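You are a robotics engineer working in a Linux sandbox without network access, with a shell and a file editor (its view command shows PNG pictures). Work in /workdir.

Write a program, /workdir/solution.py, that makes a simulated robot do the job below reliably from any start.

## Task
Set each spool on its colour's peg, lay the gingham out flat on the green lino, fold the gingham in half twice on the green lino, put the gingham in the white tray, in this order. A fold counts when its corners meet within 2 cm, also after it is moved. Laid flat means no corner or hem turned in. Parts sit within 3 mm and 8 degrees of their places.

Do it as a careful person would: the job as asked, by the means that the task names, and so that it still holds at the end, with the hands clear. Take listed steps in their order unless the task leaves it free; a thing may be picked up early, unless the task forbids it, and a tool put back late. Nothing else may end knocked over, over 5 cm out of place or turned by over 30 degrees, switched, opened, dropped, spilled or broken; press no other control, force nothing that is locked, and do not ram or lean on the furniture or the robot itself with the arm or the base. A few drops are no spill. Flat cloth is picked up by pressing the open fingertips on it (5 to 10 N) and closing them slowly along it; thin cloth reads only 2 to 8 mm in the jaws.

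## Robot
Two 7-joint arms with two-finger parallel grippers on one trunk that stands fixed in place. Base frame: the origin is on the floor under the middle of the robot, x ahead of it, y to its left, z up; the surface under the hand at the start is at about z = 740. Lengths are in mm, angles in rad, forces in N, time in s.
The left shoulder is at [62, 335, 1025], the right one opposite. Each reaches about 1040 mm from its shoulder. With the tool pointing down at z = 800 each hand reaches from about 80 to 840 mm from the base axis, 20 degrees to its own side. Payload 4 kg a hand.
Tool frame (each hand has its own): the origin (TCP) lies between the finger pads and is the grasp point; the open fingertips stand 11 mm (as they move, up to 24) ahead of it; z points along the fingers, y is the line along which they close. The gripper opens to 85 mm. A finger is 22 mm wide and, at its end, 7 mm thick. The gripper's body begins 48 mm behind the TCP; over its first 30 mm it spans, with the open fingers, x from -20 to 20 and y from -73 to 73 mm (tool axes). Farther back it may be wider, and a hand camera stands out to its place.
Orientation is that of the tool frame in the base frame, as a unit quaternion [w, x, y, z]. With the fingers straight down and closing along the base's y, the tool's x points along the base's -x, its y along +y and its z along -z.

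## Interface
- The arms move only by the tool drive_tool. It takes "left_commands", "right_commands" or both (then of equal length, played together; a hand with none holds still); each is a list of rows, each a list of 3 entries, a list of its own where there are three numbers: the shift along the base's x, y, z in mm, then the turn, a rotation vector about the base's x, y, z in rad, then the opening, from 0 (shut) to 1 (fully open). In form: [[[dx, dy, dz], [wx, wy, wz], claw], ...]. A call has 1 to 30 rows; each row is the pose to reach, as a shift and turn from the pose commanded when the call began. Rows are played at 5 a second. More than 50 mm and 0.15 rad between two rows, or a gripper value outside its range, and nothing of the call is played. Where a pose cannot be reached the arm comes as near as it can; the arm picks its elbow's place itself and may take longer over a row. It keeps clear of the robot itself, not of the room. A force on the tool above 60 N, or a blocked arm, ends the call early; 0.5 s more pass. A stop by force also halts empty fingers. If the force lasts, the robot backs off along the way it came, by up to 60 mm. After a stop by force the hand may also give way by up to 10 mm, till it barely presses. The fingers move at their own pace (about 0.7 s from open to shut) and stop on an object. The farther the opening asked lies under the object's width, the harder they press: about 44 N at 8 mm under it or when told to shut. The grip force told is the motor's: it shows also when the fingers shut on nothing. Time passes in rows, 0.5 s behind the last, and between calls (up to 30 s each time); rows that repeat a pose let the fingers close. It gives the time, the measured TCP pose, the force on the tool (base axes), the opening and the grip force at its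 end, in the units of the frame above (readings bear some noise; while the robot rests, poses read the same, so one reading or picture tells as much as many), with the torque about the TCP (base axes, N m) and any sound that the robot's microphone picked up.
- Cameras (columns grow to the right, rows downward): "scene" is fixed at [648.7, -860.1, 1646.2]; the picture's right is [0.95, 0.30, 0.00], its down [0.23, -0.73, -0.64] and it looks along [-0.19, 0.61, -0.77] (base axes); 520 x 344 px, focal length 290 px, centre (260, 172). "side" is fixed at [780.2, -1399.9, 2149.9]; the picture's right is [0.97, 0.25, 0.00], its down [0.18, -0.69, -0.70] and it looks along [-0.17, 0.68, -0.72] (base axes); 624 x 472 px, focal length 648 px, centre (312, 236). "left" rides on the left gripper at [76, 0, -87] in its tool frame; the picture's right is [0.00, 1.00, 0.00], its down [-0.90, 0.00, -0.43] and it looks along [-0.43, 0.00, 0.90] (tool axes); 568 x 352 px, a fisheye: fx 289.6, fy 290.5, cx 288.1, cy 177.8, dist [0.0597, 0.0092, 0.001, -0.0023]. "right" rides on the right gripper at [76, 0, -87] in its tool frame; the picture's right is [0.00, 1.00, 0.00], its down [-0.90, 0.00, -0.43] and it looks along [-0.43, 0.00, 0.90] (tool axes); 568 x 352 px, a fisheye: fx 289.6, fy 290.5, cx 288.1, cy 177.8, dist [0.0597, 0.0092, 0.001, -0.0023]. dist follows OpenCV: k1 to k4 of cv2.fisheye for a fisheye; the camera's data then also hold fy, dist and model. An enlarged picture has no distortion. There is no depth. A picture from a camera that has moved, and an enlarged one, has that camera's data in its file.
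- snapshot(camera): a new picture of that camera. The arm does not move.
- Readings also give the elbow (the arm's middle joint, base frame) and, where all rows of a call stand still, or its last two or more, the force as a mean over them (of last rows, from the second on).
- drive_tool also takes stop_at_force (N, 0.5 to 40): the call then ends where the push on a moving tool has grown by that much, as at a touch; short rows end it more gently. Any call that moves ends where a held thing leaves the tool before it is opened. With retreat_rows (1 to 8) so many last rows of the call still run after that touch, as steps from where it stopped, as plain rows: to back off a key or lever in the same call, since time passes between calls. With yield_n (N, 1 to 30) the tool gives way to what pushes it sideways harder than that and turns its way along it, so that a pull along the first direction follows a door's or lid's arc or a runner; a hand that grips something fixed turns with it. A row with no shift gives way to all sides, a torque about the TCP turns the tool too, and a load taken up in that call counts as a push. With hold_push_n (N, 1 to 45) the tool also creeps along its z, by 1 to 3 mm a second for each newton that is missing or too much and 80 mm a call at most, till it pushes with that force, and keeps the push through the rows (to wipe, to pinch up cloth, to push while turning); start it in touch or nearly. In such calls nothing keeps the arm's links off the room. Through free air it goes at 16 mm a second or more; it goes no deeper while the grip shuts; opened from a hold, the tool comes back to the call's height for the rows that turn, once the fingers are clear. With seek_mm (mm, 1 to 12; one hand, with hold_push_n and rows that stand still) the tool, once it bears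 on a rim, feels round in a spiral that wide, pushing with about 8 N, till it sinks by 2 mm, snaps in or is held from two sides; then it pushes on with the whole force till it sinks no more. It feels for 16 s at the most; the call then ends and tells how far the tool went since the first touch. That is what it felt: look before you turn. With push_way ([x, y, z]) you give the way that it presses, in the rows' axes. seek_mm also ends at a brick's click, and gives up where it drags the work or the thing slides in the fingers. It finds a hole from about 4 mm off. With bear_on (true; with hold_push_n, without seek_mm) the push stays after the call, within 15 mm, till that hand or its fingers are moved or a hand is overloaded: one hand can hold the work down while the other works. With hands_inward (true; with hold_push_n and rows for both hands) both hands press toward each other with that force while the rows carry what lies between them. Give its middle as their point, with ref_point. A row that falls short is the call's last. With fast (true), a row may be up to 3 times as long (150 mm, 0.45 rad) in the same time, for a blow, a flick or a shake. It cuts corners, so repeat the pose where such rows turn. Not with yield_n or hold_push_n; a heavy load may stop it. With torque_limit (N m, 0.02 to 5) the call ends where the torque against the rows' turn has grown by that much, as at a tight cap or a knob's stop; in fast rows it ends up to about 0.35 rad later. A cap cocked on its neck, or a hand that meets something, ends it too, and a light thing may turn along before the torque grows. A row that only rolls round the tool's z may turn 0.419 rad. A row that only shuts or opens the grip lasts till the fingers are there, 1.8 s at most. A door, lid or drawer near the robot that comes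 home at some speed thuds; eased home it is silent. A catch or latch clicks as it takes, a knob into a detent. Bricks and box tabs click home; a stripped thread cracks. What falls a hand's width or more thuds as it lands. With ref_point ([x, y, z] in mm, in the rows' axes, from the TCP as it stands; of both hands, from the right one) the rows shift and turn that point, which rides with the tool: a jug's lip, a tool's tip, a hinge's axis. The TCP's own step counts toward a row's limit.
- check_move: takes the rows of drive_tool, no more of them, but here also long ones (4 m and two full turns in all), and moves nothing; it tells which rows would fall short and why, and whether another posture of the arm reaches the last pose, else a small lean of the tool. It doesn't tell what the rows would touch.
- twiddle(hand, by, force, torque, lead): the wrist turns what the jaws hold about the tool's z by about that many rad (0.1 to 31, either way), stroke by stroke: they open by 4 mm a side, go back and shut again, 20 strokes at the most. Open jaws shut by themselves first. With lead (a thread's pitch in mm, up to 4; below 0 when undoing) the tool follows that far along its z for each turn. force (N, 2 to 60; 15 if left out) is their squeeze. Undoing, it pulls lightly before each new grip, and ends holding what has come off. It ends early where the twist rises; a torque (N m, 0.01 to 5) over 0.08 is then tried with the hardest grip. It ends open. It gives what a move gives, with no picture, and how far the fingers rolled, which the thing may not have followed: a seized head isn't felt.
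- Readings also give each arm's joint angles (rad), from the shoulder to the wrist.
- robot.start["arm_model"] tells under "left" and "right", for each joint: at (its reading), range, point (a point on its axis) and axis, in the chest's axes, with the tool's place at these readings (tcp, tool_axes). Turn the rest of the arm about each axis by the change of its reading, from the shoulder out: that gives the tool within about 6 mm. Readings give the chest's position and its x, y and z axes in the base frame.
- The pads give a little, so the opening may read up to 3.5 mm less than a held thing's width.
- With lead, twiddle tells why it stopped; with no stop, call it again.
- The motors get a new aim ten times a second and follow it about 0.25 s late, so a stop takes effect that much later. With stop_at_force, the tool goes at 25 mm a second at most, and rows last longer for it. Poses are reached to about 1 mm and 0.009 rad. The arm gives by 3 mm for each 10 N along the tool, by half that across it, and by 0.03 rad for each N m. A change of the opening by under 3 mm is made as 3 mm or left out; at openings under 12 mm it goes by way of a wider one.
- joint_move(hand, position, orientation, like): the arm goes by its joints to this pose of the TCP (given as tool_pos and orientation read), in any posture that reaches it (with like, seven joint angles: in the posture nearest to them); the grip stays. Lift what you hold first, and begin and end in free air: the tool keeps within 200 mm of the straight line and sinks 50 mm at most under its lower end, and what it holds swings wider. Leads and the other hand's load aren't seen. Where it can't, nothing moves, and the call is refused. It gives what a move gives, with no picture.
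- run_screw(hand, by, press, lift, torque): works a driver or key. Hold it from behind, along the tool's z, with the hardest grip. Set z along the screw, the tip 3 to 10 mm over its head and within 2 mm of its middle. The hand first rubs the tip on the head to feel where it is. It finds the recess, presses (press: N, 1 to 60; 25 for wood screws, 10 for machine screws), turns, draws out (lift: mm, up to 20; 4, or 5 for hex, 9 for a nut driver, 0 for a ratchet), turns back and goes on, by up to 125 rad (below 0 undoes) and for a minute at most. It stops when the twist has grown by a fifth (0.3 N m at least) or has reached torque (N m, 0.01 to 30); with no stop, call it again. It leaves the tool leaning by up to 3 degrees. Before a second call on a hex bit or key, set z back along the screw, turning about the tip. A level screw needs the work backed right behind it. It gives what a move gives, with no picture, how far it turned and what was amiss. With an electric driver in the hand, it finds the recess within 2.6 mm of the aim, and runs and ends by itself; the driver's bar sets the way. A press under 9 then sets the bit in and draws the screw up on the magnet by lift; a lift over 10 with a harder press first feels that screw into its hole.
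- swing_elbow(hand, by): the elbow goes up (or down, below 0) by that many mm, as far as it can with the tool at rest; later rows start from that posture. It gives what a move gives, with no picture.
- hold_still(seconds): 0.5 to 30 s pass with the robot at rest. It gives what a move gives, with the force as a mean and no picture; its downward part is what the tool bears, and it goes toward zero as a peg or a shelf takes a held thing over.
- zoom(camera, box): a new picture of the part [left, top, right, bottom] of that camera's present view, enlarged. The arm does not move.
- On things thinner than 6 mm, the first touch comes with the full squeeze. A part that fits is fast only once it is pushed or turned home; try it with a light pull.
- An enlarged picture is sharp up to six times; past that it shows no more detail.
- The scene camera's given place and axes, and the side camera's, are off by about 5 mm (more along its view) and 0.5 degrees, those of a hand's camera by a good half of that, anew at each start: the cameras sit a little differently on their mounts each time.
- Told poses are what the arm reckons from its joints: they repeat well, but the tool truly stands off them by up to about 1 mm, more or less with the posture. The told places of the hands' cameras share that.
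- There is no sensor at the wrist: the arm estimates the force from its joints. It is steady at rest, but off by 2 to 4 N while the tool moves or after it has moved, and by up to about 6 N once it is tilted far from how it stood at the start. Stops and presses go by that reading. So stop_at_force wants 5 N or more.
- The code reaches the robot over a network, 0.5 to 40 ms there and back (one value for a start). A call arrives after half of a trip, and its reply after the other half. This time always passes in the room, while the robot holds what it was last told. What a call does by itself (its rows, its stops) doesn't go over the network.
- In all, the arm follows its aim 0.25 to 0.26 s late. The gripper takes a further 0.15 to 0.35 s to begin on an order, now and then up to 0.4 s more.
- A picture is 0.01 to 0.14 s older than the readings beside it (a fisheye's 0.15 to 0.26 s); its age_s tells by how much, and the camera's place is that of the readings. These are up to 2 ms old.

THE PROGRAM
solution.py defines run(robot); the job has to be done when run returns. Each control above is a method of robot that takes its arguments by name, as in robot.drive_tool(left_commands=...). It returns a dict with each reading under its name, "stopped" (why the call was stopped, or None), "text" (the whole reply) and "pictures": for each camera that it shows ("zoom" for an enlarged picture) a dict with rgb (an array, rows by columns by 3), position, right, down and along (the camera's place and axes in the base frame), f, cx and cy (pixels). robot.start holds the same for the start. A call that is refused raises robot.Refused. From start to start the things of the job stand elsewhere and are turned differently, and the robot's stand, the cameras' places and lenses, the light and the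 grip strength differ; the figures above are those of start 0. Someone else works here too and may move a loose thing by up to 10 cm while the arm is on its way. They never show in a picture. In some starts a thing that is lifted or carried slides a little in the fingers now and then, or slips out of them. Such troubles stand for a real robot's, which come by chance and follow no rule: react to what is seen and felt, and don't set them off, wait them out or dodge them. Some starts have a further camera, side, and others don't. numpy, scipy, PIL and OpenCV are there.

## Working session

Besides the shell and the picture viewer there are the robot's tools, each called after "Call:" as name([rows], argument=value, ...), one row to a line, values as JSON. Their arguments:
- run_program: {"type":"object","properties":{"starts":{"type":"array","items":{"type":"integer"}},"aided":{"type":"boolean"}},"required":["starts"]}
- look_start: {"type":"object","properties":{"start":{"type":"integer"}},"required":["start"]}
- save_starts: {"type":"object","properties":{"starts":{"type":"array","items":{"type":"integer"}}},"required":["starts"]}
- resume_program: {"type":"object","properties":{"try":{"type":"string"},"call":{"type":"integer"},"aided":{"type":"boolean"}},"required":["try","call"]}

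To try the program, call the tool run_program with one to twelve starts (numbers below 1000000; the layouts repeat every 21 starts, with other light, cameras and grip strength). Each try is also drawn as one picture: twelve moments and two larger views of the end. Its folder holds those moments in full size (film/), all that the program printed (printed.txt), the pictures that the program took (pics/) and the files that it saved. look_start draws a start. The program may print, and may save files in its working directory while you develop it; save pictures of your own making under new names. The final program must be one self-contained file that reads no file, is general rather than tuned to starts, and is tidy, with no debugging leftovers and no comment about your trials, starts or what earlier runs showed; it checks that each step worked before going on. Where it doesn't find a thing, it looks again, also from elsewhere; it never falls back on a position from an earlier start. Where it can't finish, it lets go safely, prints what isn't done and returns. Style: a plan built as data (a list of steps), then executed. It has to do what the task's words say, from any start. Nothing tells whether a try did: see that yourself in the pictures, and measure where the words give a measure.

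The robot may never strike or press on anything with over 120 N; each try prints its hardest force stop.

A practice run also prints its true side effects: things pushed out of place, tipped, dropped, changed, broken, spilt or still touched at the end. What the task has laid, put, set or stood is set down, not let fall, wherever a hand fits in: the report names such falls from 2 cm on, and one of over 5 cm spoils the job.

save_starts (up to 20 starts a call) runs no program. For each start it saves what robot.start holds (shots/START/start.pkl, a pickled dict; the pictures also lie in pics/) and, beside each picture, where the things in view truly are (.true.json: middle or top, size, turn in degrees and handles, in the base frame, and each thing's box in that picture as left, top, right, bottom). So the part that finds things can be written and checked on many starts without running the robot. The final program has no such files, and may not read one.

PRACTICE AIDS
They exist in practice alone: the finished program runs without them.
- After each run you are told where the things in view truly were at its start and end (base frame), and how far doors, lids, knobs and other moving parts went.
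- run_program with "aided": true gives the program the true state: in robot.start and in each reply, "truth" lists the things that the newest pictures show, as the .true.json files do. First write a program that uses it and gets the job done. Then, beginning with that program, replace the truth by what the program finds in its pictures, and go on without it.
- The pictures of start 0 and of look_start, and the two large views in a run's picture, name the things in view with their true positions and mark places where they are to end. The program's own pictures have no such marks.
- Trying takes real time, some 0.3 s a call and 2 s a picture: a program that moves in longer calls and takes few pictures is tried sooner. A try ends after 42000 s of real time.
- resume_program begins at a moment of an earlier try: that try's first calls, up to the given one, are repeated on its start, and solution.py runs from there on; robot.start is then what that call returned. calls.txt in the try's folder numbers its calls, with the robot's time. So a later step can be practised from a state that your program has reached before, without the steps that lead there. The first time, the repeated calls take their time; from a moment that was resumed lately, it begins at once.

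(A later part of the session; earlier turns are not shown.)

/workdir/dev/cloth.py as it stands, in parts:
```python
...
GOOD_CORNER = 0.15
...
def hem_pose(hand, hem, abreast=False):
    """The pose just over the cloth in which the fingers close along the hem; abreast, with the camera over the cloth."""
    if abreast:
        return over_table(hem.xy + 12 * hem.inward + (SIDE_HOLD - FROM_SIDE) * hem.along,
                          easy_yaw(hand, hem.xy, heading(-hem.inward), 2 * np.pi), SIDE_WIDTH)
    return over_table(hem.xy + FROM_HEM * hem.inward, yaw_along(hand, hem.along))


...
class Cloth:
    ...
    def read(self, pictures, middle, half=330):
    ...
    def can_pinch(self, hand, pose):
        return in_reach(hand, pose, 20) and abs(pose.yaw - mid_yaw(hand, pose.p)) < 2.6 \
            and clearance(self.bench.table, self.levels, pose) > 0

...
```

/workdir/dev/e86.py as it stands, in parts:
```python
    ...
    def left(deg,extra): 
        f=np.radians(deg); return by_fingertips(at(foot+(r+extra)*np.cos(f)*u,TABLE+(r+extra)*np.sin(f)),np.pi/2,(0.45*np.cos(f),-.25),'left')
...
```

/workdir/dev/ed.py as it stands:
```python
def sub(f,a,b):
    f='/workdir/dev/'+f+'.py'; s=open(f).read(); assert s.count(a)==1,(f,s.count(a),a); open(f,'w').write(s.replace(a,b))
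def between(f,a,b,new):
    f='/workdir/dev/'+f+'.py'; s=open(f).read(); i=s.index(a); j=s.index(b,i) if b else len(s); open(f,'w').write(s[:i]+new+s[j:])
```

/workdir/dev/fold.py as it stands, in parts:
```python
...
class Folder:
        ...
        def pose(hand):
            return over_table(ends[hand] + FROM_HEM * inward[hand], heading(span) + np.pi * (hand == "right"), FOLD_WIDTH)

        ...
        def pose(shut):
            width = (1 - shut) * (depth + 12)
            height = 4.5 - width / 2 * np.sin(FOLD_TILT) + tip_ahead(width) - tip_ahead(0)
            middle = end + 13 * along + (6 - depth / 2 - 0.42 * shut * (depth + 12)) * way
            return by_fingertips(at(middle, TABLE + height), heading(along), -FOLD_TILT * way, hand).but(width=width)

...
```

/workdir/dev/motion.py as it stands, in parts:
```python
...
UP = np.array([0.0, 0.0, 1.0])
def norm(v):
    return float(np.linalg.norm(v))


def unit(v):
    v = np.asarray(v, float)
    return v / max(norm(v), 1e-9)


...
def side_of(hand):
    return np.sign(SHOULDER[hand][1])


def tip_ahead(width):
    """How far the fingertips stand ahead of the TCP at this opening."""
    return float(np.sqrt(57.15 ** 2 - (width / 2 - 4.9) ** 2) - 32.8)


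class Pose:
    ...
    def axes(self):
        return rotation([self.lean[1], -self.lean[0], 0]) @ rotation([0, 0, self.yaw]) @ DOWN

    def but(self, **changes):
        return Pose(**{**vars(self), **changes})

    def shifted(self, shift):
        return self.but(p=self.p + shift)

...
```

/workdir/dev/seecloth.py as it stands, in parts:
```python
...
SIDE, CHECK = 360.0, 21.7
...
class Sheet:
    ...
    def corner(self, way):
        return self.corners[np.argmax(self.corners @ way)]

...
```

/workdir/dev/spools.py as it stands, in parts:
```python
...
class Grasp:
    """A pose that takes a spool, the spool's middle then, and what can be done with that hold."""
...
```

View /workdir/view/m.png

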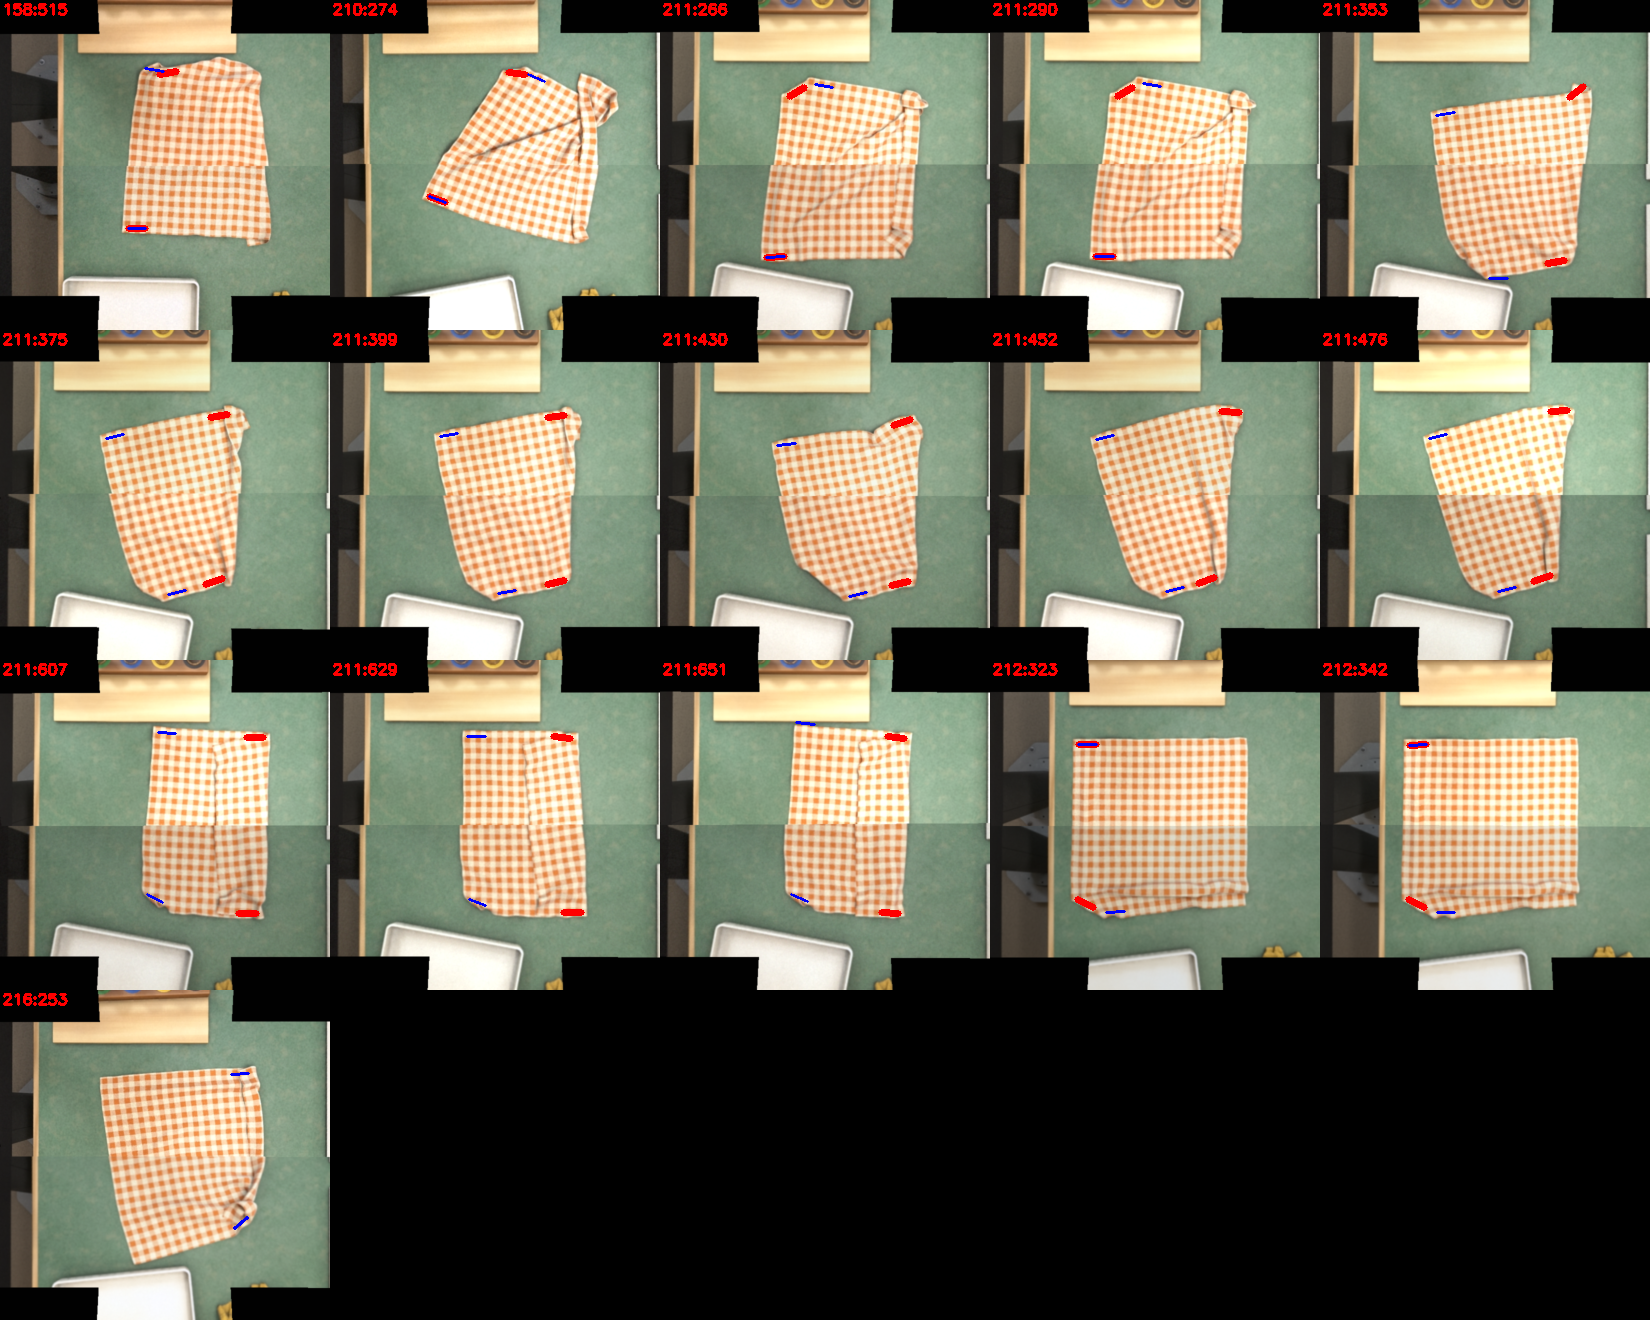

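```bash
cd /workdir && python3 - <<'E'
exec(open('dev/ed.py').read())
between('cloth','            shared = min(-front[0]','        return max(pairs','''            worse, better = sorted((left.quality, right.quality))
            shared = min(-front[0].along @ unit(line), front[1].along @ unit(line), front[0].inward @ front[1].inward)
            square = min(-side_of(hand) * hem.inward @ unit(line) for hand, hem in hems.items())
            one_tucked = better > 0.5 and shared > 0.5 and min(square, hems["left"].along @ hems["right"].along) > 0.92
            if (shared > 0.85 and square > 0.7 or one_tucked) and (worse > 0.2 or open_share > 0.65) \\
                    and 270 < norm(line) < SIDE + 25 and unit(line)[1] > 0.6 \\
                    and all(self.can_pinch(hand, hem_pose(hand, hem, True)) for hand, hem in hems.items()):
                merit = worse + 2 * min(square, 0.96) + min(norm(line), SIDE) / 200 + 0.3 * way * hems["left"].along[0]
                pairs.append((merit, hems))
''')
E
sed -n '/def best_pair/,/def bend_back/p' dev/cloth.py; python3 dev/final.py; awk 'length>130{print FILENAME": "FNR": "$0}' dev/{motion,see,seecloth,bench,spools,tray,cloth,fold,plan}.py | grep -v '# dev$'
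```

```text
    def best_pair(self, outline, corners, way):
        """Places on two opposite hems that the hands can take together, rather at the end that trails on that way; or None."""
        pairs, open_share = [], area(outline) / SIDE ** 2
        for left, right in itertools.permutations(corners, 2):
            line, front = left.xy - right.xy, (left.hem_toward(right.xy), right.hem_toward(left.xy))
            hems = {hand: corner.hems[corner.hems[0] is hem] for hand, corner, hem in zip(HANDS, (left, right), front)}
            worse, better = sorted((left.quality, right.quality))
            shared = min(-front[0].along @ unit(line), front[1].along @ unit(line), front[0].inward @ front[1].inward)
            square = min(-side_of(hand) * hem.inward @ unit(line) for hand, hem in hems.items())
            one_tucked = better > 0.5 and shared > 0.5 and min(square, hems["left"].along @ hems["right"].along) > 0.92
            if (shared > 0.85 and square > 0.7 or one_tucked) and (worse > 0.2 or open_share > 0.65) \
                    and 270 < norm(line) < SIDE + 25 and unit(line)[1] > 0.6 \
                    and all(self.can_pinch(hand, hem_pose(hand, hem, True)) for hand, hem in hems.items()):
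                merit = worse + 2 * min(square, 0.96) + min(norm(line), SIDE) / 200 + 0.3 * way * hems["left"].along[0]
                pairs.append((merit, hems))
        return max(pairs, key=lambda pair: pair[0])[1] if pairs else None

    def bend_back(self, hand, ear):
undefined {'np', 'collections', 'cv2', 'trouble', 'itertools', 'Rotation', 'contextlib'}
unused {'_', '__init__'} set()
2029 lines; longest 145 ; >130: 13
['def footprint(self, view, margin=0.0):', 'things = (things | view.grown(cloth, -20)) & ~spool.footprint(view, 8) & self.bench.on_lino(view.xy, -12)', 'BOARD_TOP + SPOOL_LENGTH + 2: np.any([s.footprint(view) for s in others] + [things], 0),', 'STAND_TOP + SPOOL_LENGTH + 2: np.any([s.footprint(view) for s in others if s.z] + pegs, 0)}', 'return bench.free_place(view, spool.xy, allowed, spool.footprint(view, 20))', 'print(f"spools: {trouble}; looking again")', 'print(f"gingham: {trouble}; looking again")', 'print(f"could not {step.name}: {trouble}")', 'print("not done:", "; ".join(left.name for left in plan[done:]))', 'print("the job is done")']
dev/see.py: 327:     if inside[index] > max(0.58, beside[index] + 0.3) and min(far_end[index], near_end[index]) > 0.5 and abs(axes[index, 2]) < 0.92:
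dev/bench.py: 120:                 self.arms.last = self.robot.joint_move(hand=hand, position=pose.p.tolist(), orientation=[w, x, y, z], like=posture)
dev/spools.py: 144:                 yield Grasp(self.hand, middle, yaw, lean, ahead, 44 + 4 * may_lean, "move" if may_lean or spool.z else "peg", liking)
dev/spools.py: 152:                 yield Grasp(self.hand, middle, yaw + np.pi / 2, lean, (0, 0, 24), 54, "lay", (-10 if spool.z else -2) - 4 * abs(lean))
dev/cloth.py: 279:         """Hangs the cloth by two opposite hems, lays it down behind the hands, turned over if asked, and strokes the held pleat flat."""
dev/cloth.py: 290:             return {hand: pose.but(lean=[way * tilt, 0]).shifted(tip_ahead(0) * np.array([-way * np.sin(tilt), 0, np.cos(tilt) - 1]))
dev/cloth.py: 317:                     merit = min(corner.quality, 0.45) + (235 < distance < 345) * (0.5 if adjacent else 0.2 * (corner.quality > 0.15))
dev/cloth.py: 406:         """Looks at the cloth and mends its corners if it lies open; gives its outline, its corners and those that stay turned in."""
dev/fold.py: 25:     """The tow that keeps the cloth between the tray's walls and slews it least toward its open side, whose hem would roll under."""
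dev/fold.py: 119:         """Pins the cloth that deep behind the end of a fold which faces that way, and sweeps the fold against the pinning finger."""
dev/fold.py: 144:         wait, close, inside = (grip.shifted(aside + deep * grip.axes[:, 2] + rise * UP) for deep, rise in ((-90, 25), (-28, 3), (EDGE_DEPTH, 0)))
dev/fold.py: 166:         ways = [unit(at(inward * along - np.cos(slope) * hem, np.sin(slope))) for slope, inward in ((0.35, 0.14), (0.65, 0.23), (0.97, 0.35))]
dev/fold.py: 194:                     "right": by_fingertips(at(xy, TABLE + height), 2 * np.pi + turn, (-0.38 * np.sin(turned * np.pi), tilt), "right")}
```

```bash
cd /workdir && cat dev/fold.py
```

```text
# ---------------------------------------------------------------- folding

FOLD_X, FOLD_DRAG, FOLD_WIDTH, FOLD_STROKE = 365.0, 330.0, 44.0, 20.0
FOLD_TILT = 0.17
EDGE_DEPTH, TOW_LEAN, EAR = 26.0, 1.18, 34.0
CORNER_FALL, HEM_SLACK, FOLD_LEAD = np.array([25.0, 29.0]), 10.0, 13.0
SIDEWAYS_POSTURE = [-1.2, 1.3, -1.2, 1.9, 0.25, 0.9, 1.7]
TRAILER, TOW_DRIFT = 135.0, 0.07


def towed(hitch, facing, bend, goal):
    """The places and headings of a cloth's front that is towed by way of the bend to the goal, and its slew at each."""
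    path = []
    for aim in (bend, goal):
        for place in np.linspace(hitch, aim, int(norm(aim - hitch) / 15) + 2)[1:]:
            slew = wrap(heading(place - hitch) - facing)
            hitch, facing = place, facing + norm(place - hitch) * np.sin(slew) / TRAILER
            path.append((*hitch, facing, slew))


def tow_path(hitch, facing, tray, lead):
    """The tow that keeps the cloth between the tray's walls and slews it least toward its open side, whose hem would roll under."""
    axes = np.array([tray.way, across(tray.way)])

    def cost(path):
        ahead, aside = axes @ (path[:, :2] - tray.middle).T
        turn, slew = wrap(path[:, 2] - heading(tray.way)), np.maximum(path[:, 3], -0.5 * path[:, 3])
        behind = np.linspace(-EDGE_DEPTH, 2 * lead + EDGE_DEPTH, 12)[:, None]
        off = abs(aside - behind * turn - (behind - lead) * TOW_DRIFT)[ahead - behind > -TRAY_HALF].max()
        return (slew[ahead > -TRAY_HALF - 40].max() / 0.3) ** 2 + (slew.max() / 0.6) ** 2 + (off / 24) ** 2

    paths = [towed(hitch, facing, hitch + length * toward(facing + slew), tray.middle + [lead, aside] @ axes)
             for length, slew, aside in lattice((40, 80, 120, 160), np.linspace(-0.75, 0.75, 16), np.arange(-20, 21, 5))]
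    return min(paths, key=cost)


class Folder:
    """Folds the cloth twice and tows it into the tray."""

    def __init__(self, cloth, tray):
        self.cloth, self.tray, self.bench, self.arms = cloth, tray, cloth.bench, cloth.arms
        self.half = self.near = self.facing = None

    def check_fold(self, outline, size):
        """Layers that do not lie on each other make the outline larger than it should be."""
        self.cloth.sheet = sheet = Sheet(outline)
        excess = np.array([sheet.extent(way) for way in (across(self.facing), self.facing)]) - size[:, None]
        self.near = sheet.middle
        state(f"FOLD u {excess[0]} v {excess[1]} flaw {sheet.flaw:.1f} miss {miss()}")  # dev
        if abs(excess).max() > 16 or sheet.flaw > 18:
            raise Trouble("the corners do not meet")

    def check_strip(self):
        self.check_fold(self.cloth.inspect(self.near)[0], self.half * [1, 2])

    def check_square(self):
        """Checks the twice folded cloth, and that it lies either in the tray or well clear of it."""
        self.tray.find()
        self.check_fold(self.find_square(), self.half)
        closeup(self)  # dev
        sheet = self.cloth.sheet
        if not self.tray.holds(sheet.corners) and self.tray.beyond(sheet.edge_middles(self.facing)).min() < 95:
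            raise Trouble("the gingham lies on or against the tray's rim")

    def check_tray(self):
        self.check_square()
        if not self.tray.holds(self.cloth.sheet.corners):
            raise Trouble("the gingham is not inside the tray")

    def take_middle(self):
        """Pinches both ends of the stripe's edge that runs across the middle of the cloth."""
        cloth, bench = self.cloth, self.bench
        ends = dict(zip(HANDS, cloth.sheet.edge_middles(toward(np.pi / 2))[::2]))
        span = ends["left"] - ends["right"]
        way, inward = across(unit(span)), {hand: -side_of(hand) * unit(span) for hand in HANDS}
        wave = 1j * np.sign(stripes(cloth.view, ends["right"], way, unit(span), norm(span) - 4).imag)

        def pose(hand):
            return over_table(ends[hand] + FROM_HEM * inward[hand], heading(span) + np.pi * (hand == "right"), FOLD_WIDTH)

        bench.travel_both({hand: pose(hand).shifted(52 * UP).but(width=FULL_OPENING) for hand in HANDS})
        for hand in HANDS:
            view = Map([bench.picture(hand, FINGERTIPS)], TABLE + 2, ends[hand], 60, 0.5)
            seen = stripes(view, ends[hand], way, inward[hand], 4 + CHECK)
            print("  middle off", round(np.angle(seen / wave) / (2 * np.pi) * CHECK, 1), round(abs(seen), 3))  # dev
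            ends[hand] = ends[hand] + np.angle(seen / wave) / (2 * np.pi) * CHECK * way
        cloth.pinch({hand: pose(hand) for hand in HANDS})

    def fold_once(self):
        """Lifts the cloth by the middles of its side hems till both halves hang, and lays it down toward the robot."""
        cloth, arms = self.cloth, self.arms
        self.half = np.array([cloth.sheet.extent(way).mean() / 2 for way in np.eye(2)])
        drop = self.half[0]
        self.take_middle()
        left, right = (fingertips(arms.pose(hand))[:2] for hand in HANDS)
        gap, end = norm(left - right) + 1, np.array([FOLD_X, cloth.place[1]])

        def stage(xy, height, line=np.pi / 2):
            return {hand: by_fingertips(at(xy + side_of(hand) * gap / 2 * toward(line), TABLE + height),
                                        line + np.pi * (hand == "right"), hand=hand) for hand in HANDS}

        cloth.move_abreast([stage((left + right) / 2, height, heading(left - right)) for height in (98, drop + 13)] +
                           [stage(end + [FOLD_DRAG, 0], drop + 13)], step=30)
        arms.rest(1.0)
        state("hang")  # dev
        cloth.check_hold(HANDS)
        way_down = ((FOLD_DRAG, drop - 12), (0.65 * FOLD_DRAG, drop - 45), (60, 26), (35, 11), (FOLD_STROKE - 5, 8))
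        cloth.move_abreast([stage(end + [back, 0], height) for back, height in way_down], step=25)
        arms.grip({hand: 34 for hand in HANDS})
        cloth.press(HANDS, 3)
        cloth.bear({hand: [arms.pose(hand).shifted([-FOLD_STROKE, 0, 0])] for hand in HANDS}, 3)
        arms.move({hand: [arms.pose(hand).shifted([-8, 0, rise]) for rise in (20, 60)] for hand in HANDS}, step=15)
        self.near, self.facing = end + [drop / 2, 0], toward(-np.pi / 2)

    def take_fold(self, end, along, way, depth):
        """Pins the cloth that deep behind the end of a fold which faces that way, and sweeps the fold against the pinning finger."""
        hand, cloth, arms = "left", self.cloth, self.arms

        def pose(shut):
            width = (1 - shut) * (depth + 12)
            height = 4.5 - width / 2 * np.sin(FOLD_TILT) + tip_ahead(width) - tip_ahead(0)
            middle = end + 13 * along + (6 - depth / 2 - 0.42 * shut * (depth + 12)) * way
            return by_fingertips(at(middle, TABLE + height), heading(along), -FOLD_TILT * way, hand).but(width=width)

        self.bench.park("right")
        self.bench.travel_both({hand: pose(0).shifted(12 * UP)})
        cloth.press([hand], PINCH_PUSH)
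        sunk = (arms.pose(hand).p - pose(0).p) * UP
        cloth.bear({hand: [pose(shut).shifted(sunk) for shut in np.linspace(0, 1, 8)[1:]]}, PINCH_PUSH)
        cloth.bear({hand: [arms.pose(hand).but(width=0)]}, PINCH_PUSH)
        cloth.rise([hand], 20)
        state(f"fold taken 20 {miss()}")  # dev
        cloth.check_hold([hand])

    def take_edge(self, raised, grip, aside, least):
        """Raises an edge through those poses of the left hand and shuts the right one on its faces, coming in that much aside."""
        bench, arms = self.bench, self.arms
        raised = [arms.pose("left").shifted(-12 * UP)] + raised
        bench.go("left", *raised[1:], step=20)
        state(f"K seen {miss()}")  # dev
        wait, close, inside = (grip.shifted(aside + deep * grip.axes[:, 2] + rise * UP) for deep, rise in ((-90, 25), (-28, 3), (EDGE_DEPTH, 0)))
        bench.swing_to("right", wait.shifted(at(-40 * grip.lean, 75)), SIDEWAYS_POSTURE)
        print("  joints", arms.last["right_joint angles"])  # dev
        self.cloth.check_hold(["left"])
        bench.go("right", wait, close, step=25)
        bench.go("right", inside, step=15)
        eye(bench, "right")  # dev
        arms.go("right", *[inside.blend(inside.shifted(-aside).but(width=14), t) for t in (0.25, 0.5, 0.75, 1)])
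        arms.grip({"right": 0})
        state("pinched K"); eye(bench, "right")  # dev
        if arms.opening("right") < least:
            bench.go("right", inside, close, wait, step=15)
            bench.go("left", *raised[::-1], step=20)
            arms.grip({"left": PINCH_WIDTH})
            raise Trouble("not all the layers are in the fingers")

    def take_end(self):
        """Raises the right end's hems by the fold till they run straight up from their corners, and takes them near those."""
        end, other_end, corner = (self.cloth.sheet.corner(way) for way in ((-1, -1), (-1, 1), (1, -1)))
        along, hem = unit(other_end - end), unit(corner - end)
        self.take_fold(end, along, across(along), 20)
        corner, reach = at(end + self.half[0] * hem, TABLE + 4), self.half[0] - 13
        ways = [unit(at(inward * along - np.cos(slope) * hem, np.sin(slope))) for slope, inward in ((0.35, 0.14), (0.65, 0.23), (0.97, 0.35))]
        grip = by_fingertips(corner + EAR * ways[-1] - at(4 * (along + hem), 0), np.pi + heading(along), 0.98 * along)
        self.take_edge([by_fingertips(corner + reach * way, np.pi / 2, (0.25, -0.25), "left") for way in ways],
                       grip.but(width=FULL_OPENING), at(-14 * hem, 0), 1.9)
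        return reach - EAR - 3

    def lower_corner(self, start):
        """Where the corners that stay on the lino are seen, and the way of their hem from there."""
        view = Map([self.bench.picture("right", WIDE)], TABLE + 4, start + [0, 230], 100)
        patch = view.seen & (view.warmth > 0.11) & (self.bench.table.at(self.cloth.wood, view.xy) < 0.5)
        outlines = view.outlines(view.grown(view.grown(patch & (view.xy[..., 1] > start[1] + 165), -1.5), 1.5))
        top(view, outlines[:1])  # dev
        corner = max(find_corners(view, outlines[0]) if outlines else [], key=lambda corner: corner.xy.sum(), default=None)
        inward = corner and corner.hem_toward(corner.xy - [100, 0]).along
        state(f"K+ seen {corner.xy} q {corner.quality:.2f} from start {corner.xy - start} inward {np.degrees(wrap(heading(inward) - np.pi)):.1f}")  # dev
        if not corner or norm(corner.xy - start - [10, 235]) > 60 or inward[0] > -0.9:
            raise Trouble("the lower corners are out of place")
        return corner.xy, inward

    def turn_over(self, gap):
        """Carries the held end over the other one and lays its corners on those that it sees there."""
        cloth, arms = self.cloth, self.arms

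        def stage(xy, height, turned, tilt, inward=toward(np.pi), landed=0.0):
            turn = wrap(heading(inward) - np.pi)
            span = (gap - landed * HEM_SLACK) * inward - landed * FOLD_LEAD * across(inward)
            return {"left": by_fingertips(at(xy + span, TABLE + height), np.pi / 2 + turned * np.pi + turn,
                                          (0.45 - 0.1 * turned, 0), "left"),
                    "right": by_fingertips(at(xy, TABLE + height), 2 * np.pi + turn, (-0.38 * np.sin(turned * np.pi), tilt), "right")}

        now = {hand: arms.pose(hand) for hand in HANDS}
        start = np.array([FOLD_X + 15 + gap, min(fingertips(now["left"])[1], -88)])
        level, spans, stages = stage(start, 170, 0.1, 0.5), [norm(fingertips(now["right"]) - fingertips(now["left"])), gap], []
        for t in (0.25, 0.5, 0.75, 1):
            left, right = (now[hand].blend(level[hand], t) for hand in HANDS)
            span = fingertips(right) - fingertips(left)
            stages.append({"left": left, "right": right.shifted(np.interp(t, [0, 1], spans) * unit(span) - span)})
        cloth.move_abreast(stages + [stage(start - [0, 30], 145, 0.1, 0.5)], step=25)
        state("hem level")  # dev
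        cloth.check_hold(HANDS)
        way_over = ((20, 135, 0.35, 0.2), (90, 135, 0.55, 0.0), (145, 95, 0.9, -0.2))
        cloth.move_abreast([stage(start + [0, ahead], *rest) for ahead, *rest in way_over], step=20)
        cloth.check_hold(HANDS)
        corner, inward = self.lower_corner(start)
        self.facing = back = across(inward)
        end = corner + CORNER_FALL @ [inward, back] + HEM_SLACK * inward
        cloth.move_abreast([stage(end + short * back, height, 1, -0.2, inward, landed)
                            for short, height, landed in ((30, 48, 0.7), (8, 22, 1), (0, 13, 1))], step=15)
        state(f"laid {miss()} {fingertips(arms.pose('right'))}")  # dev
        cloth.brush_down(["left"], inward)
        arms.go("right", arms.pose("right").shifted(at(-HEM_SLACK * inward, 0)))
        cloth.brush_down(["right"], -back)
        self.near = corner + self.half @ [inward, back] / 2

    def fold_twice(self):
        """Takes the right end of the folded cloth by its two corners and lays it on the left end."""
        self.turn_over(self.take_end())
        self.bench.go_home()

    def find_square(self):
        """The outline of the folded cloth, on the lino or in the tray."""
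        tray = self.tray
        view = Map([self.bench.look("right", self.near, 400, box=WIDE)], TABLE + 6, self.near, 230)
        in_tray, at_tray = (view.box(tray.middle, tray.way, half, half) for half in (TRAY_INSIDE, TRAY_HALF + 22))
        white = np.percentile(view.saturation[in_tray & view.seen], 25) if (in_tray & view.seen).any() else 0
        cloth = view.gingham((self.bench.table.at(self.cloth.wood, view.xy) > 0.5) & ~in_tray)
        cloth &= ~at_tray | (view.saturation > max(white + 0.12, 0.2))
        outlines = view.outlines(view.grown(view.grown(view.grown(view.grown(cloth, -2), 10), -20), 12))
        top(view, outlines[:1])  # dev
        if not outlines or area(outlines[0]) < 100 ** 2:
            raise Trouble("the folded gingham is not where it was")
        return view.outlines(view.filled(hull(view.xy[cloth & view.grown(view.filled(outlines[0]), 5)])))[0]

    def take_front(self):
        """Raises the near end of the second fold with the left hand, so that the right one can take its middle."""
        arms = self.arms
        near, far = (self.cloth.sheet.corner(self.facing + side * across(self.facing)) for side in (-1, 1))
        along = unit(far - near)
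        back = across(along)
        self.take_fold(near, along, -back, 28)
        raised = [by_fingertips(at(near + out * along + 25 * back, TABLE + height), heading(along), -0.1 * back, "left")
                  for out, height in ((20, 32), (34, 63))]
        grip = by_fingertips(at((near + far) / 2 + 4 * back, TABLE + 48), np.pi + heading(along), TOW_LEAN * back)
        self.take_edge(raised, grip.but(width=62), 8 * UP, 2.6)
        self.bench.go("left", raised[0], step=20)
        arms.grip({"left": 24})
        self.bench.go("left", *[arms.pose("left").shifted(at(-30 * along, rise)) for rise in (25, 100)], step=20)
        state(f"hem held {miss()}")  # dev
        self.bench.park("left")

    def tow(self):
        """Draws the held cloth over the rim into the tray."""
        hand, arms, tray = "right", self.arms, self.tray
        held, lead = arms.pose(hand), self.half[1] / 2 - EDGE_DEPTH - 3
        path = tow_path(fingertips(held)[:2], heading(-held.lean), tray, lead)
        to_go = np.linalg.norm(path[:, :2] - path[-1, :2], axis=1)
        heights = np.minimum(np.interp(to_go, (0, 25, 70), (14, 34, 58)), 42 + 5 * np.arange(len(path)))
        leans = np.interp(to_go, (0, 70, 250), (0.3, 1, TOW_LEAN))
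        arms.go(hand, *[by_fingertips(at((x, y), TABLE + height), facing + 1.5 * np.pi, -lean * toward(facing))
                        for (x, y, facing, _), height, lean in zip(path, heights, leans)])
        state(f"hem landed {miss()}")  # dev
        self.facing = -unit(arms.pose(hand).lean)
        self.near = fingertips(arms.pose(hand))[:2] - lead * self.facing
        if norm(fingertips(arms.pose(hand))[:2] - path[-1, :2]) > 25:
            raise Trouble("the gingham stayed behind")
        self.cloth.brush_down([hand], self.facing)

    def put_away(self):
        if not self.tray.holds(self.cloth.sheet.corners):
            self.take_front()
            self.tow()
            self.bench.go_home()
```

```bash
cd /workdir && for r in runs/244_* runs/237_*; do grep -h " FOLD " $r/log.txt | sed -E 's/\[\[.*//' | sed "s|^|${r:5:3}/${r: -3} |" | cut -c1-150; done | awk '{k=$1; n[k]++; if (n[k]>1) print}'; sed -n 322,330p dev/see.py; sed -n 112,124p dev/bench.py; sed -n 136,153p dev/spools.py
```

```text
244/210 [417 t745] FOLD u [ 6.  12.4] v [5.2 4.4] flaw 6.9 miss [6, 8, 12, 16, 16, 23] l[400, 480, 1070] w24.5 
244/210 [452 t808] FOLD u [2.4 5.6] v [1.6 2.9] flaw 7.0 miss [6, 8, 9, 15, 17, 19] 
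244/212 [441 t776] FOLD u [10.3  2.5] v [7.1 5.6] flaw 5.4 miss [6, 7, 12, 13, 14, 16] l[401, 480, 1070] w24.0 
244/212 [476 t842] FOLD u [3.5 7.7] v [4.7 5. ] flaw 6.6 miss [4, 5, 6, 7, 9, 10] 
244/213 [322 t578] FOLD u [6.4 4.2] v [2.7 3. ] flaw 5.6 miss [5, 5, 10, 11, 12, 12] l[400, 480, 1070] w24.4 
244/213 [357 t646] FOLD u [3.7 3.6] v [2.  2.1] flaw 7.0 miss [3, 5, 8, 9, 9, 9] 
244/214 [449 t799] FOLD u [11.4  7.1] v [2.8 4. ] flaw 7.5 miss [6, 9, 14, 16, 16, 17] l[400, 480, 1070] w24.3 
244/214 [484 t862] FOLD u [5.5 2.4] v [3.  2.8] flaw 5.8 miss [3, 5, 8, 8, 9, 10] 
244/216 [349 t592] FOLD u [6.9 4.3] v [5.1 4.1] flaw 5.2 miss [4, 9, 12, 15, 15, 18] l[400, 480, 1070] w24.5 
244/216 [384 t655] FOLD u [-1.8  2.1] v [7.  4.2] flaw 5.7 miss [1, 7, 10, 10, 15, 15] 
244/217 [325 t549] FOLD u [4.  9.1] v [7.3 2.9] flaw 6.8 miss [3, 6, 7, 8, 10, 13] l[400, 480, 1070] w24.5 
244/217 [359 t614] FOLD u [1.5 4. ] v [7.2 4. ] flaw 6.9 miss [3, 4, 5, 5, 6, 8] 
244/218 [481 t807] FOLD u [8.  7.6] v [4.9 3.9] flaw 7.0 miss [5, 5, 5, 8, 8, 11] l[400, 480, 1070] w23.6 
244/218 [516 t873] FOLD u [-0.7  7.2] v [ 4.1 -2.3] flaw 13.6 miss [5, 5, 7, 30, 30, 34] 
244/219 [390 t699] FOLD u [7.7 3.8] v [3.2 4.5] flaw 5.5 miss [5, 9, 9, 10, 18, 18] l[400, 480, 1070] w23.6 
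244/219 [425 t768] FOLD u [4.2 6.7] v [1.9 1.7] flaw 8.9 miss [3, 6, 7, 8, 12, 12] 
244/220 [344 t621] FOLD u [6.6 5.9] v [10.4  7.1] flaw 6.0 miss [4, 6, 7, 8, 9, 9] l[400, 480, 1070] w24.4 
244/220 [379 t686] FOLD u [1.7 3.5] v [6.4 6.2] flaw 9.1 miss [3, 4, 5, 5, 6, 6] 
244/222 [437 t755] FOLD u [8.3 7.7] v [3.7 3.8] flaw 7.0 miss [4, 4, 6, 8, 8, 9] l[401, 480, 1070] w24.4 
244/222 [472 t820] FOLD u [0.5 3.9] v [ 6.3 -5.3] flaw 17.8 miss [5, 6, 6, 26, 30, 31] 
244/228 [333 t602] FOLD u [ 9.  13.7] v [8.9 6.8] flaw 10.6 miss [3, 5, 7, 13, 17, 19] l[401, 480, 1070] w23.9 
244/228 [367 t664] FOLD u [ 0.8 10.2] v [5.3 9.5] flaw 8.6 miss [2, 7, 8, 11, 13, 14] 
237/160 [336 t591] FOLD u [8.5 9. ] v [6.7 6.1] flaw 5.9 miss [9, 11, 13, 34, 43, 45] l[400, 480, 1070] w24.3 
237/160 [371 t658] FOLD u [ 4.8 16.8] v [6.1 3.7] flaw 12.7 miss [11, 16, 20, 24, 40, 41] 
237/162 [469 t822] FOLD u [8.7 5. ] v [4.4 4.8] flaw 5.1 miss [5, 8, 10, 10, 12, 14] l[400, 480, 1070] w24.5 
237/162 [503 t884] FOLD u [31.1 10.1] v [6.6 5.5] flaw 9.7 miss [5, 8, 9, 9, 10, 13] 
237/163 [414 t763] FOLD u [8.5 4.5] v [8.2 0.9] flaw 6.6 miss [5, 6, 6, 8, 9, 10] l[400, 479, 1070] w24.0 
237/163 [449 t828] FOLD u [1.3 6. ] v [2.8 2.7] flaw 6.7 miss [3, 5, 5, 8, 8, 9] 
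237/163 [595 t1120] FOLD u [0.5 5.1] v [2.7 6.9] flaw 13.6 miss [2, 6, 374, 375, 379, 380] 
237/166 [291 t514] FOLD u [10.7  3. ] v [1.8 8.7] flaw 7.3 miss [2, 4, 8, 9, 11, 13] l[400, 480, 1070] w24.5 
237/166 [326 t582] FOLD u [3.2 2.3] v [9.5 9.9] flaw 6.8 miss [2, 3, 17, 17, 19, 19] 
237/167 [432 t788] FOLD u [6.9 5.9] v [3.6 3.9] flaw 7.4 miss [7, 8, 11, 14, 14, 14] l[400, 480, 1070] w23.7 
237/167 [467 t855] FOLD u [ 5.2 14.3] v [ 2.5 31.6] flaw 11.7 miss [2, 4, 11, 12, 13, 14] 
237/173 [310 t552] FOLD u [8.2 4.5] v [5.9 6. ] flaw 6.0 miss [4, 4, 8, 8, 8, 10] l[400, 480, 1069] w24.4 
237/173 [345 t622] FOLD u [6.5 9. ] v [9.5 2.6] flaw 9.4 miss [4, 4, 8, 9, 9, 11] 
237/173 [476 t884] FOLD u [3.7 2.3] v [2.4 5.6] flaw 6.7 miss [4, 7, 352, 354, 357, 359] 
237/173 [510 t955] FOLD u [9.  3.9] v [6.1 4.9] flaw 5.9 miss [5, 6, 9, 11, 12, 15] l[400, 480, 1070] w24.4 
237/173 [545 t1020] FOLD u [ 1.7 14.6] v [8.3 7.5] flaw 13.9 miss [3, 8, 14, 15, 18, 20] 
237/179 [440 t840] FOLD u [6.8 2.4] v [3.6 4.9] flaw 4.7 miss [4, 5, 5, 5, 8, 8] l[400, 480, 1069] w24.3 
237/179 [474 t901] FOLD u [2.4 6.9] v [5.5 3.5] flaw 6.1 miss [4, 6, 9, 9, 9, 10] 
                           for image, part in zip((thread, wood, wood, thread + 0.2 * wood), parts)])
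        inside, far_end, near_end, beside = np.mean(shares, 0)
        index = (2 * inside + (far_end + near_end) / 2 - beside).argmax()
        best = trials[index]
    FIT[:] = inside[index], far_end[index], near_end[index], beside[index], *best  # dev
    if inside[index] > max(0.58, beside[index] + 0.3) and min(far_end[index], near_end[index]) > 0.5 and abs(axes[index, 2]) < 0.92:
        return Spool(middles[index, :2], unit(axes[index, :2]), middles[index, 2])
    return None

            self.arms.go(hand, first, reachable(hand, within_reach(hand, high)))

    def swing_to(self, hand, pose, posture=HOME_POSTURE):
        """Goes by the joints to this pose high over the table, in about that posture."""
        self.lift_clear(hand)
        x, y, z, w = Rotation.from_matrix(pose.axes).as_quat()
        for _ in range(2):
            with contextlib.suppress(self.robot.Refused):
                self.arms.last = self.robot.joint_move(hand=hand, position=pose.p.tolist(), orientation=[w, x, y, z], like=posture)
                return
            print(stamp(), "REFUSED", hand, pose.p)  # dev
            self.arms.go(hand, pose)

        off = self.off_board(spool.xy)
        floor = BOARD_TOP if norm(off) < 7 else TABLE
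        if spool.axis is None:
            may_lean = 7 <= norm(off) < 40 and spool.z is None
            middle = at(spool.xy - may_lean * 5 * unit(off), spool.z or floor + SPOOL_LENGTH / 2)
            for yaw, lean in lattice(np.arange(24) * np.pi / 12, (0.25, 0.42)):
                ahead = np.array([6 * np.sin(lean), 0, 8 + 6 * np.cos(lean)])
                liking = -8 * lean - may_lean * 12 * abs(unit(off) @ across(toward(yaw)))
                yield Grasp(self.hand, middle, yaw, lean, ahead, 44 + 4 * may_lean, "move" if may_lean or spool.z else "peg", liking)
            return
        middle = at(spool.xy, spool.z or floor + SPOOL_RADIUS)
        holds = lattice((0, -8, 8, -14, 14), (13, 18), (42, 36)) if spool.z else [(0, 13, 42)]
        for yaw in heading(spool.axis) + np.array([0, np.pi]):
            if spool.z is None:
                yield Grasp(self.hand, middle, yaw, TURNING_LEAN, (0, 0, 15.5), 42, "stand", 6)
            for lean in (0, 0.25, -0.25):
                yield Grasp(self.hand, middle, yaw + np.pi / 2, lean, (0, 0, 24), 54, "lay", (-10 if spool.z else -2) - 4 * abs(lean))
                for aside, ahead, width in holds:
```

```bash
cd /workdir && for r in runs/244_* runs/237_* runs/227_*; do grep -h -m1 " FOLD " $r/log.txt | sed -E 's/.*flaw ([0-9.]+) miss \[([0-9]+), ([0-9]+).*/\1:\3/' ; done | tr '\n' ' '; python3 - <<'E'
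exec(open('dev/ed.py').read())
sub('see','''    if inside[index] > max(0.58, beside[index] + 0.3) and min(far_end[index], near_end[index]) > 0.5 and abs(axes[index, 2]) < 0.92:''','''    if inside[index] > max(0.58, beside[index] + 0.3) and min(far_end[index], near_end[index]) > 0.5 \\
            and abs(axes[index, 2]) < 0.92:''')
sub('bench','''position=pose.p.tolist(), orientation=[w, x, y, z], like=posture)''','''position=pose.p.tolist(), orientation=[w, x, y, z],
                                                       like=posture)''')
sub('spools','''                yield Grasp(self.hand, middle, yaw, lean, ahead, 44 + 4 * may_lean, "move" if may_lean or spool.z else "peg", liking)''','''                purpose = "move" if may_lean or spool.z else "peg"
                yield Grasp(self.hand, middle, yaw, lean, ahead, 44 + 4 * may_lean, purpose, liking)''')
sub('spools','''                yield Grasp(self.hand, middle, yaw + np.pi / 2, lean, (0, 0, 24), 54, "lay", (-10 if spool.z else -2) - 4 * abs(lean))''','''                liking = (-10 if spool.z else -2) - 4 * abs(lean)
                yield Grasp(self.hand, middle, yaw + np.pi / 2, lean, (0, 0, 24), 54, "lay", liking)''')
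sub('cloth','''Hangs the cloth by two opposite hems, lays it down behind the hands, turned over if asked, and strokes the held pleat flat.''','''Hangs the cloth by two opposite hems, lays it down, turned over if asked, and strokes the held pleat flat.''')
sub('cloth','''            return {hand: pose.but(lean=[way * tilt, 0]).shifted(tip_ahead(0) * np.array([-way * np.sin(tilt), 0, np.cos(tilt) - 1]))
                    if tilt else pose for hand, pose in poses.items()}''','''            shift = tip_ahead(0) * np.array([-way * np.sin(tilt), 0, np.cos(tilt) - 1])
            return {hand: pose.but(lean=[way * tilt, 0]).shifted(shift) if tilt else pose for hand, pose in poses.items()}''')
sub('cloth','''                    merit = min(corner.quality, 0.45) + (235 < distance < 345) * (0.5 if adjacent else 0.2 * (corner.quality > 0.15))
                    options.append((merit + distance / 4000 + 0.02 * hem.along @ unit(held.p[:2] - hem.xy), corner, hem))''','''                    neighbour = (235 < distance < 345) * (0.5 if adjacent else 0.2 * (corner.quality > GOOD_CORNER))
                    merit = min(corner.quality, 0.45) + neighbour + distance / 4000
                    options.append((merit + 0.02 * hem.along @ unit(held.p[:2] - hem.xy), corner, hem))''')
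sub('cloth','''Looks at the cloth and mends its corners if it lies open; gives its outline, its corners and those that stay turned in.''','''Mends the cloth's corners if it lies open; gives its outline, its corners and those that stay turned in.''')
sub('fold','''The tow that keeps the cloth between the tray's walls and slews it least toward its open side, whose hem would roll under.''','''The tow that keeps the cloth between the tray's walls and slews it least toward its open side.''')
sub('fold','''Pins the cloth that deep behind the end of a fold which faces that way, and sweeps the fold against the pinning finger.''','''Pins the cloth that deep behind the end of a fold which faces that way, and sweeps the fold against the pin.''')
sub('fold','''rise * UP) for deep, rise in ((-90, 25)''','''rise * UP)
                               for deep, rise in ((-90, 25)''')
sub('fold','''np.sin(slope))) for slope, inward in''','''np.sin(slope)))
                for slope, inward in''')
sub('fold','''2 * np.pi + turn, (-0.38 * np.sin''','''2 * np.pi + turn,
                                           (-0.38 * np.sin''')
sub('fold','sheet.flaw > 18','sheet.flaw > 12')
E
sed -n 150,160p dev/spools.py
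```

```text
4.6:19 8.2:5 8.4:6 9.2:8 5.0:5 6.9:5 7.1:6 5.9:12 8.4:6 6.3:3 4.8:7 8.3:22 6.2:6 6.9:7 5.4:8 8.1:8 7.6:8 4.2:8 7.2:8 5.7:6 6.7:8 6.5:10 8.3:11 7.6:16 3.1:7 4.2:5 5.9:8 7.9:9 5.0:4             if spool.z is None:
                yield Grasp(self.hand, middle, yaw, TURNING_LEAN, (0, 0, 15.5), 42, "stand", 6)
            for lean in (0, 0.25, -0.25):
                liking = (-10 if spool.z else -2) - 4 * abs(lean)
                yield Grasp(self.hand, middle, yaw + np.pi / 2, lean, (0, 0, 24), 54, "lay", liking)
                for aside, ahead, width in holds:
                    liking = -4 * abs(lean) - 0.4 * (abs(aside) + ahead - 13 + 42 - width)
                    yield Grasp(self.hand, middle, yaw, lean, (aside, 0, ahead), width, "lay", liking, np.pi / 2)

    def choose(self, spool, view, levels):
        """The best grasp and the room it has."""
```

```bash
cd /workdir && for r in runs/244_* runs/237_* runs/227_*; do grep -h " FOLD " $r/log.txt | grep -E "miss \[[0-9]+, [0-9]+, 3[0-9][0-9]" | sed -E "s|^\[([0-9]+) t[0-9]+\] FOLD|${r:5:3}/${r: -3}:\1|; s/, 3[0-9][0-9], [0-9]+, [0-9]+, [0-9]+\]/]/; s/ l\[.*w[0-9.]+ \[\[/ [[/" | cut -c1-170; done
```

```text
244/210:383 u [3.7 2.5] v [0.1 3.7] flaw 4.6 miss [5, 19] [[534, 132, 758], [545, -222, 745], [542, -224, 742], [518, 124, 753]] 0.5
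244/212:407 u [3.6 2.2] v [3.9 9.2] flaw 8.2 miss [5, 5] [[524, -195, 744], [521, -192, 742], [517, 182, 741], [522, 180, 741]] 0.5
244/213:288 u [4.8 4.1] v [-0.7  6.2] flaw 8.4 miss [5, 6] [[519, -296, 741], [524, -292, 742], [524, 84, 745], [522, 82, 741]] 0.5
244/214:415 u [5.3 2.4] v [-0.4  9.6] flaw 9.2 miss [6, 8] [[534, 122, 744], [535, -230, 743], [529, -235, 741], [529, 123, 741]] 0.51
244/216:315 u [3.8 1.9] v [3.5 3. ] flaw 5.0 miss [4, 5] [[521, -234, 741], [522, -231, 745], [524, 142, 742], [522, 145, 741]] 0.51
244/217:291 u [-1.   3.5] v [0.2 3.1] flaw 6.9 miss [4, 5] [[524, -275, 745], [521, -277, 742], [519, 102, 741], [520, 99, 743]] 0.49
244/218:447 u [4.7 4.3] v [-0.5  4. ] flaw 7.1 miss [4, 6] [[540, -236, 741], [549, 122, 741], [554, 124, 743], [542, -232, 741]] 0.5
244/219:356 u [0.5 3.9] v [1.2 7.7] flaw 5.9 miss [10, 12] [[525, -240, 748], [519, -244, 741], [538, 135, 741], [535, 128, 750]] 0.5
244/220:310 u [1.  1.6] v [ 1.7 10.8] flaw 8.4 miss [5, 6] [[520, -169, 741], [522, -163, 742], [523, 211, 747], [520, 208, 745]] 0.49
244/222:403 u [2.9 5. ] v [1.7 6.3] flaw 6.3 miss [3, 3] [[518, -190, 746], [519, -187, 747], [522, 189, 742], [521, 186, 741]] 0.51
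244/228:299 u [5.7 1.3] v [-0.8  4.6] flaw 4.8 miss [5, 7] [[552, -269, 743], [534, 85, 743], [532, 91, 741], [548, -268, 741]] 0.51
237/160:302 u [0.7 4.3] v [3.1 9.3] flaw 8.3 miss [9, 22] [[518, -282, 762], [520, -296, 745], [523, 82, 741], [522, 81, 750]] 0.51
237/162:435 u [4.6 3.1] v [0.9 6.5] flaw 6.2 miss [3, 6] [[533, 126, 742], [535, -232, 742], [533, -234, 741], [530, 121, 741]] 0.51
237/163:380 u [2.7 4.5] v [-4.2  6.3] flaw 6.9 miss [5, 7] [[555, 171, 742], [552, -184, 744], [552, -190, 741], [550, 169, 741]] 0.51
237/163:595 u [0.5 5.1] v [2.7 6.9] flaw 13.6 miss [2, 6] [[521, 183, 742], [519, 182, 741], [522, -197, 743], [522, -192, 746]] 0.51
237/166:257 u [2.8 3.3] v [2.6 4.8] flaw 5.4 miss [7, 8] [[531, 217, 741], [530, -142, 741], [535, -138, 744], [532, 216, 749]] 0.5
237/167:398 u [0.6 2.7] v [3.  7.4] flaw 8.1 miss [4, 8] [[522, -234, 742], [518, -235, 741], [522, 143, 741], [524, 135, 741]] 0.5
237/173:276 u [5.8 0.4] v [-1.3  7.1] flaw 7.6 miss [5, 8] [[532, -338, 741], [528, 21, 741], [533, 22, 741], [535, -331, 741]] 0.5
237/173:476 u [3.7 2.3] v [2.4 5.6] flaw 6.7 miss [4, 7] [[530, -338, 741], [528, 21, 743], [533, 16, 742], [533, -336, 741]] 0.5
237/179:406 u [1.5 3.1] v [0.5 7.1] flaw 4.2 miss [4, 8] [[521, 38, 741], [523, 39, 744], [524, -337, 748], [516, -339, 747]] 0.51
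227/148:319 deeper [3.7 3. ] broader [2. 7.] flaw 7.2 miss [8, 8] [[537, -157, 747], [546, 196, 743], [541, 202, 741], [532, -156, 741]] 0.51
227/149:262 deeper [4.  4.5] broader [-0.7  5.1] flaw 5.7 miss [4, 6] [[520, -194, 741], [523, -189, 741], [524, 184, 741], [520, 185, 741]] 0.5
227/150:368 deeper [3.2 5.2] broader [-3.8  6. ] flaw 6.7 miss [6, 8] [[536, -287, 744], [533, 67, 741], [530, 74, 741], [531, -285, 741]] 0.51
227/151:442 deeper [-0.1  5.1] broader [1.6 5.4] flaw 6.5 miss [9, 10] [[543, 120, 747], [536, 123, 741], [520, -255, 741], [524, -250, 747]] 0.51
227/151:675 deeper [3.5 2.4] broader [0.9 5.8] flaw 3.2 miss [7, 17] [[554, 111, 758], [534, -243, 747], [527, -244, 745], [539, 106, 753]] 0.5
227/152:435 deeper [7.4 4.3] broader [2.  6.4] flaw 8.3 miss [5, 11] [[540, -335, 741], [544, -327, 748], [521, 42, 743], [516, 42, 741]] 0.5
227/153:286 deeper [4.8 5. ] broader [-0.4  3.6] flaw 7.6 miss [8, 16] [[517, -241, 741], [516, -234, 755], [543, 138, 748], [540, 138, 741]] 0.51
227/154:513 deeper [4.3 2.8] broader [1.8 2.9] flaw 3.1 miss [3, 7] [[534, 99, 742], [557, -256, 744], [551, -257, 741], [531, 99, 741]] 0.51
227/155:287 deeper [8.9 6.2] broader [2.  4.9] flaw 4.2 miss [5, 5] [[532, 134, 744], [540, -223, 744], [536, -223, 741], [527, 133, 742]] 0.51
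227/156:294 deeper [6.2 2.6] broader [1.5 5.3] flaw 5.9 miss [6, 8] [[534, 127, 743], [533, -229, 746], [529, -233, 741], [529, 125, 741]] 0.51
227/158:386 deeper [0.6 3.9] broader [4.2 8.5] flaw 7.9 miss [7, 9] [[525, -336, 747], [518, -335, 741], [520, 43, 741], [524, 37, 742]] 0.5
227/158:580 deeper [2.4 2. ] broader [0.6 7.4] flaw 6.6 miss [7, 24] [[520, -338, 742], [522, -332, 745], [523, 43, 743], [508, 24, 741]] 0.5
227/159:294 deeper [3.4 2.3] broader [-0.2  5.1] flaw 5.0 miss [4, 4] [[538, -184, 741], [539, -180, 742], [524, 194, 742], [520, 194, 741]] 0.5
```

```bash
cd /workdir && python3 dev/final.py | cut -c1-200 && python3 -c "import solution" && cp solution.py dev/sol_245.py; grep -n "truth\|TRUTH\|stamp\|FIT" solution.py
```

```text
undefined {'collections', 'contextlib', 'itertools', 'trouble', 'np', 'Rotation', 'cv2'}
unused {'__init__', '_'} set()
2037 lines; longest 130 ; >130: 0
['def footprint(self, view, margin=0.0):', 'things = (things | view.grown(cloth, -20)) & ~spool.footprint(view, 8) & self.bench.on_lino(view.xy, -12)', 'BOARD_TOP + SPOOL_LENGTH + 2: np.any([s.footpri
```

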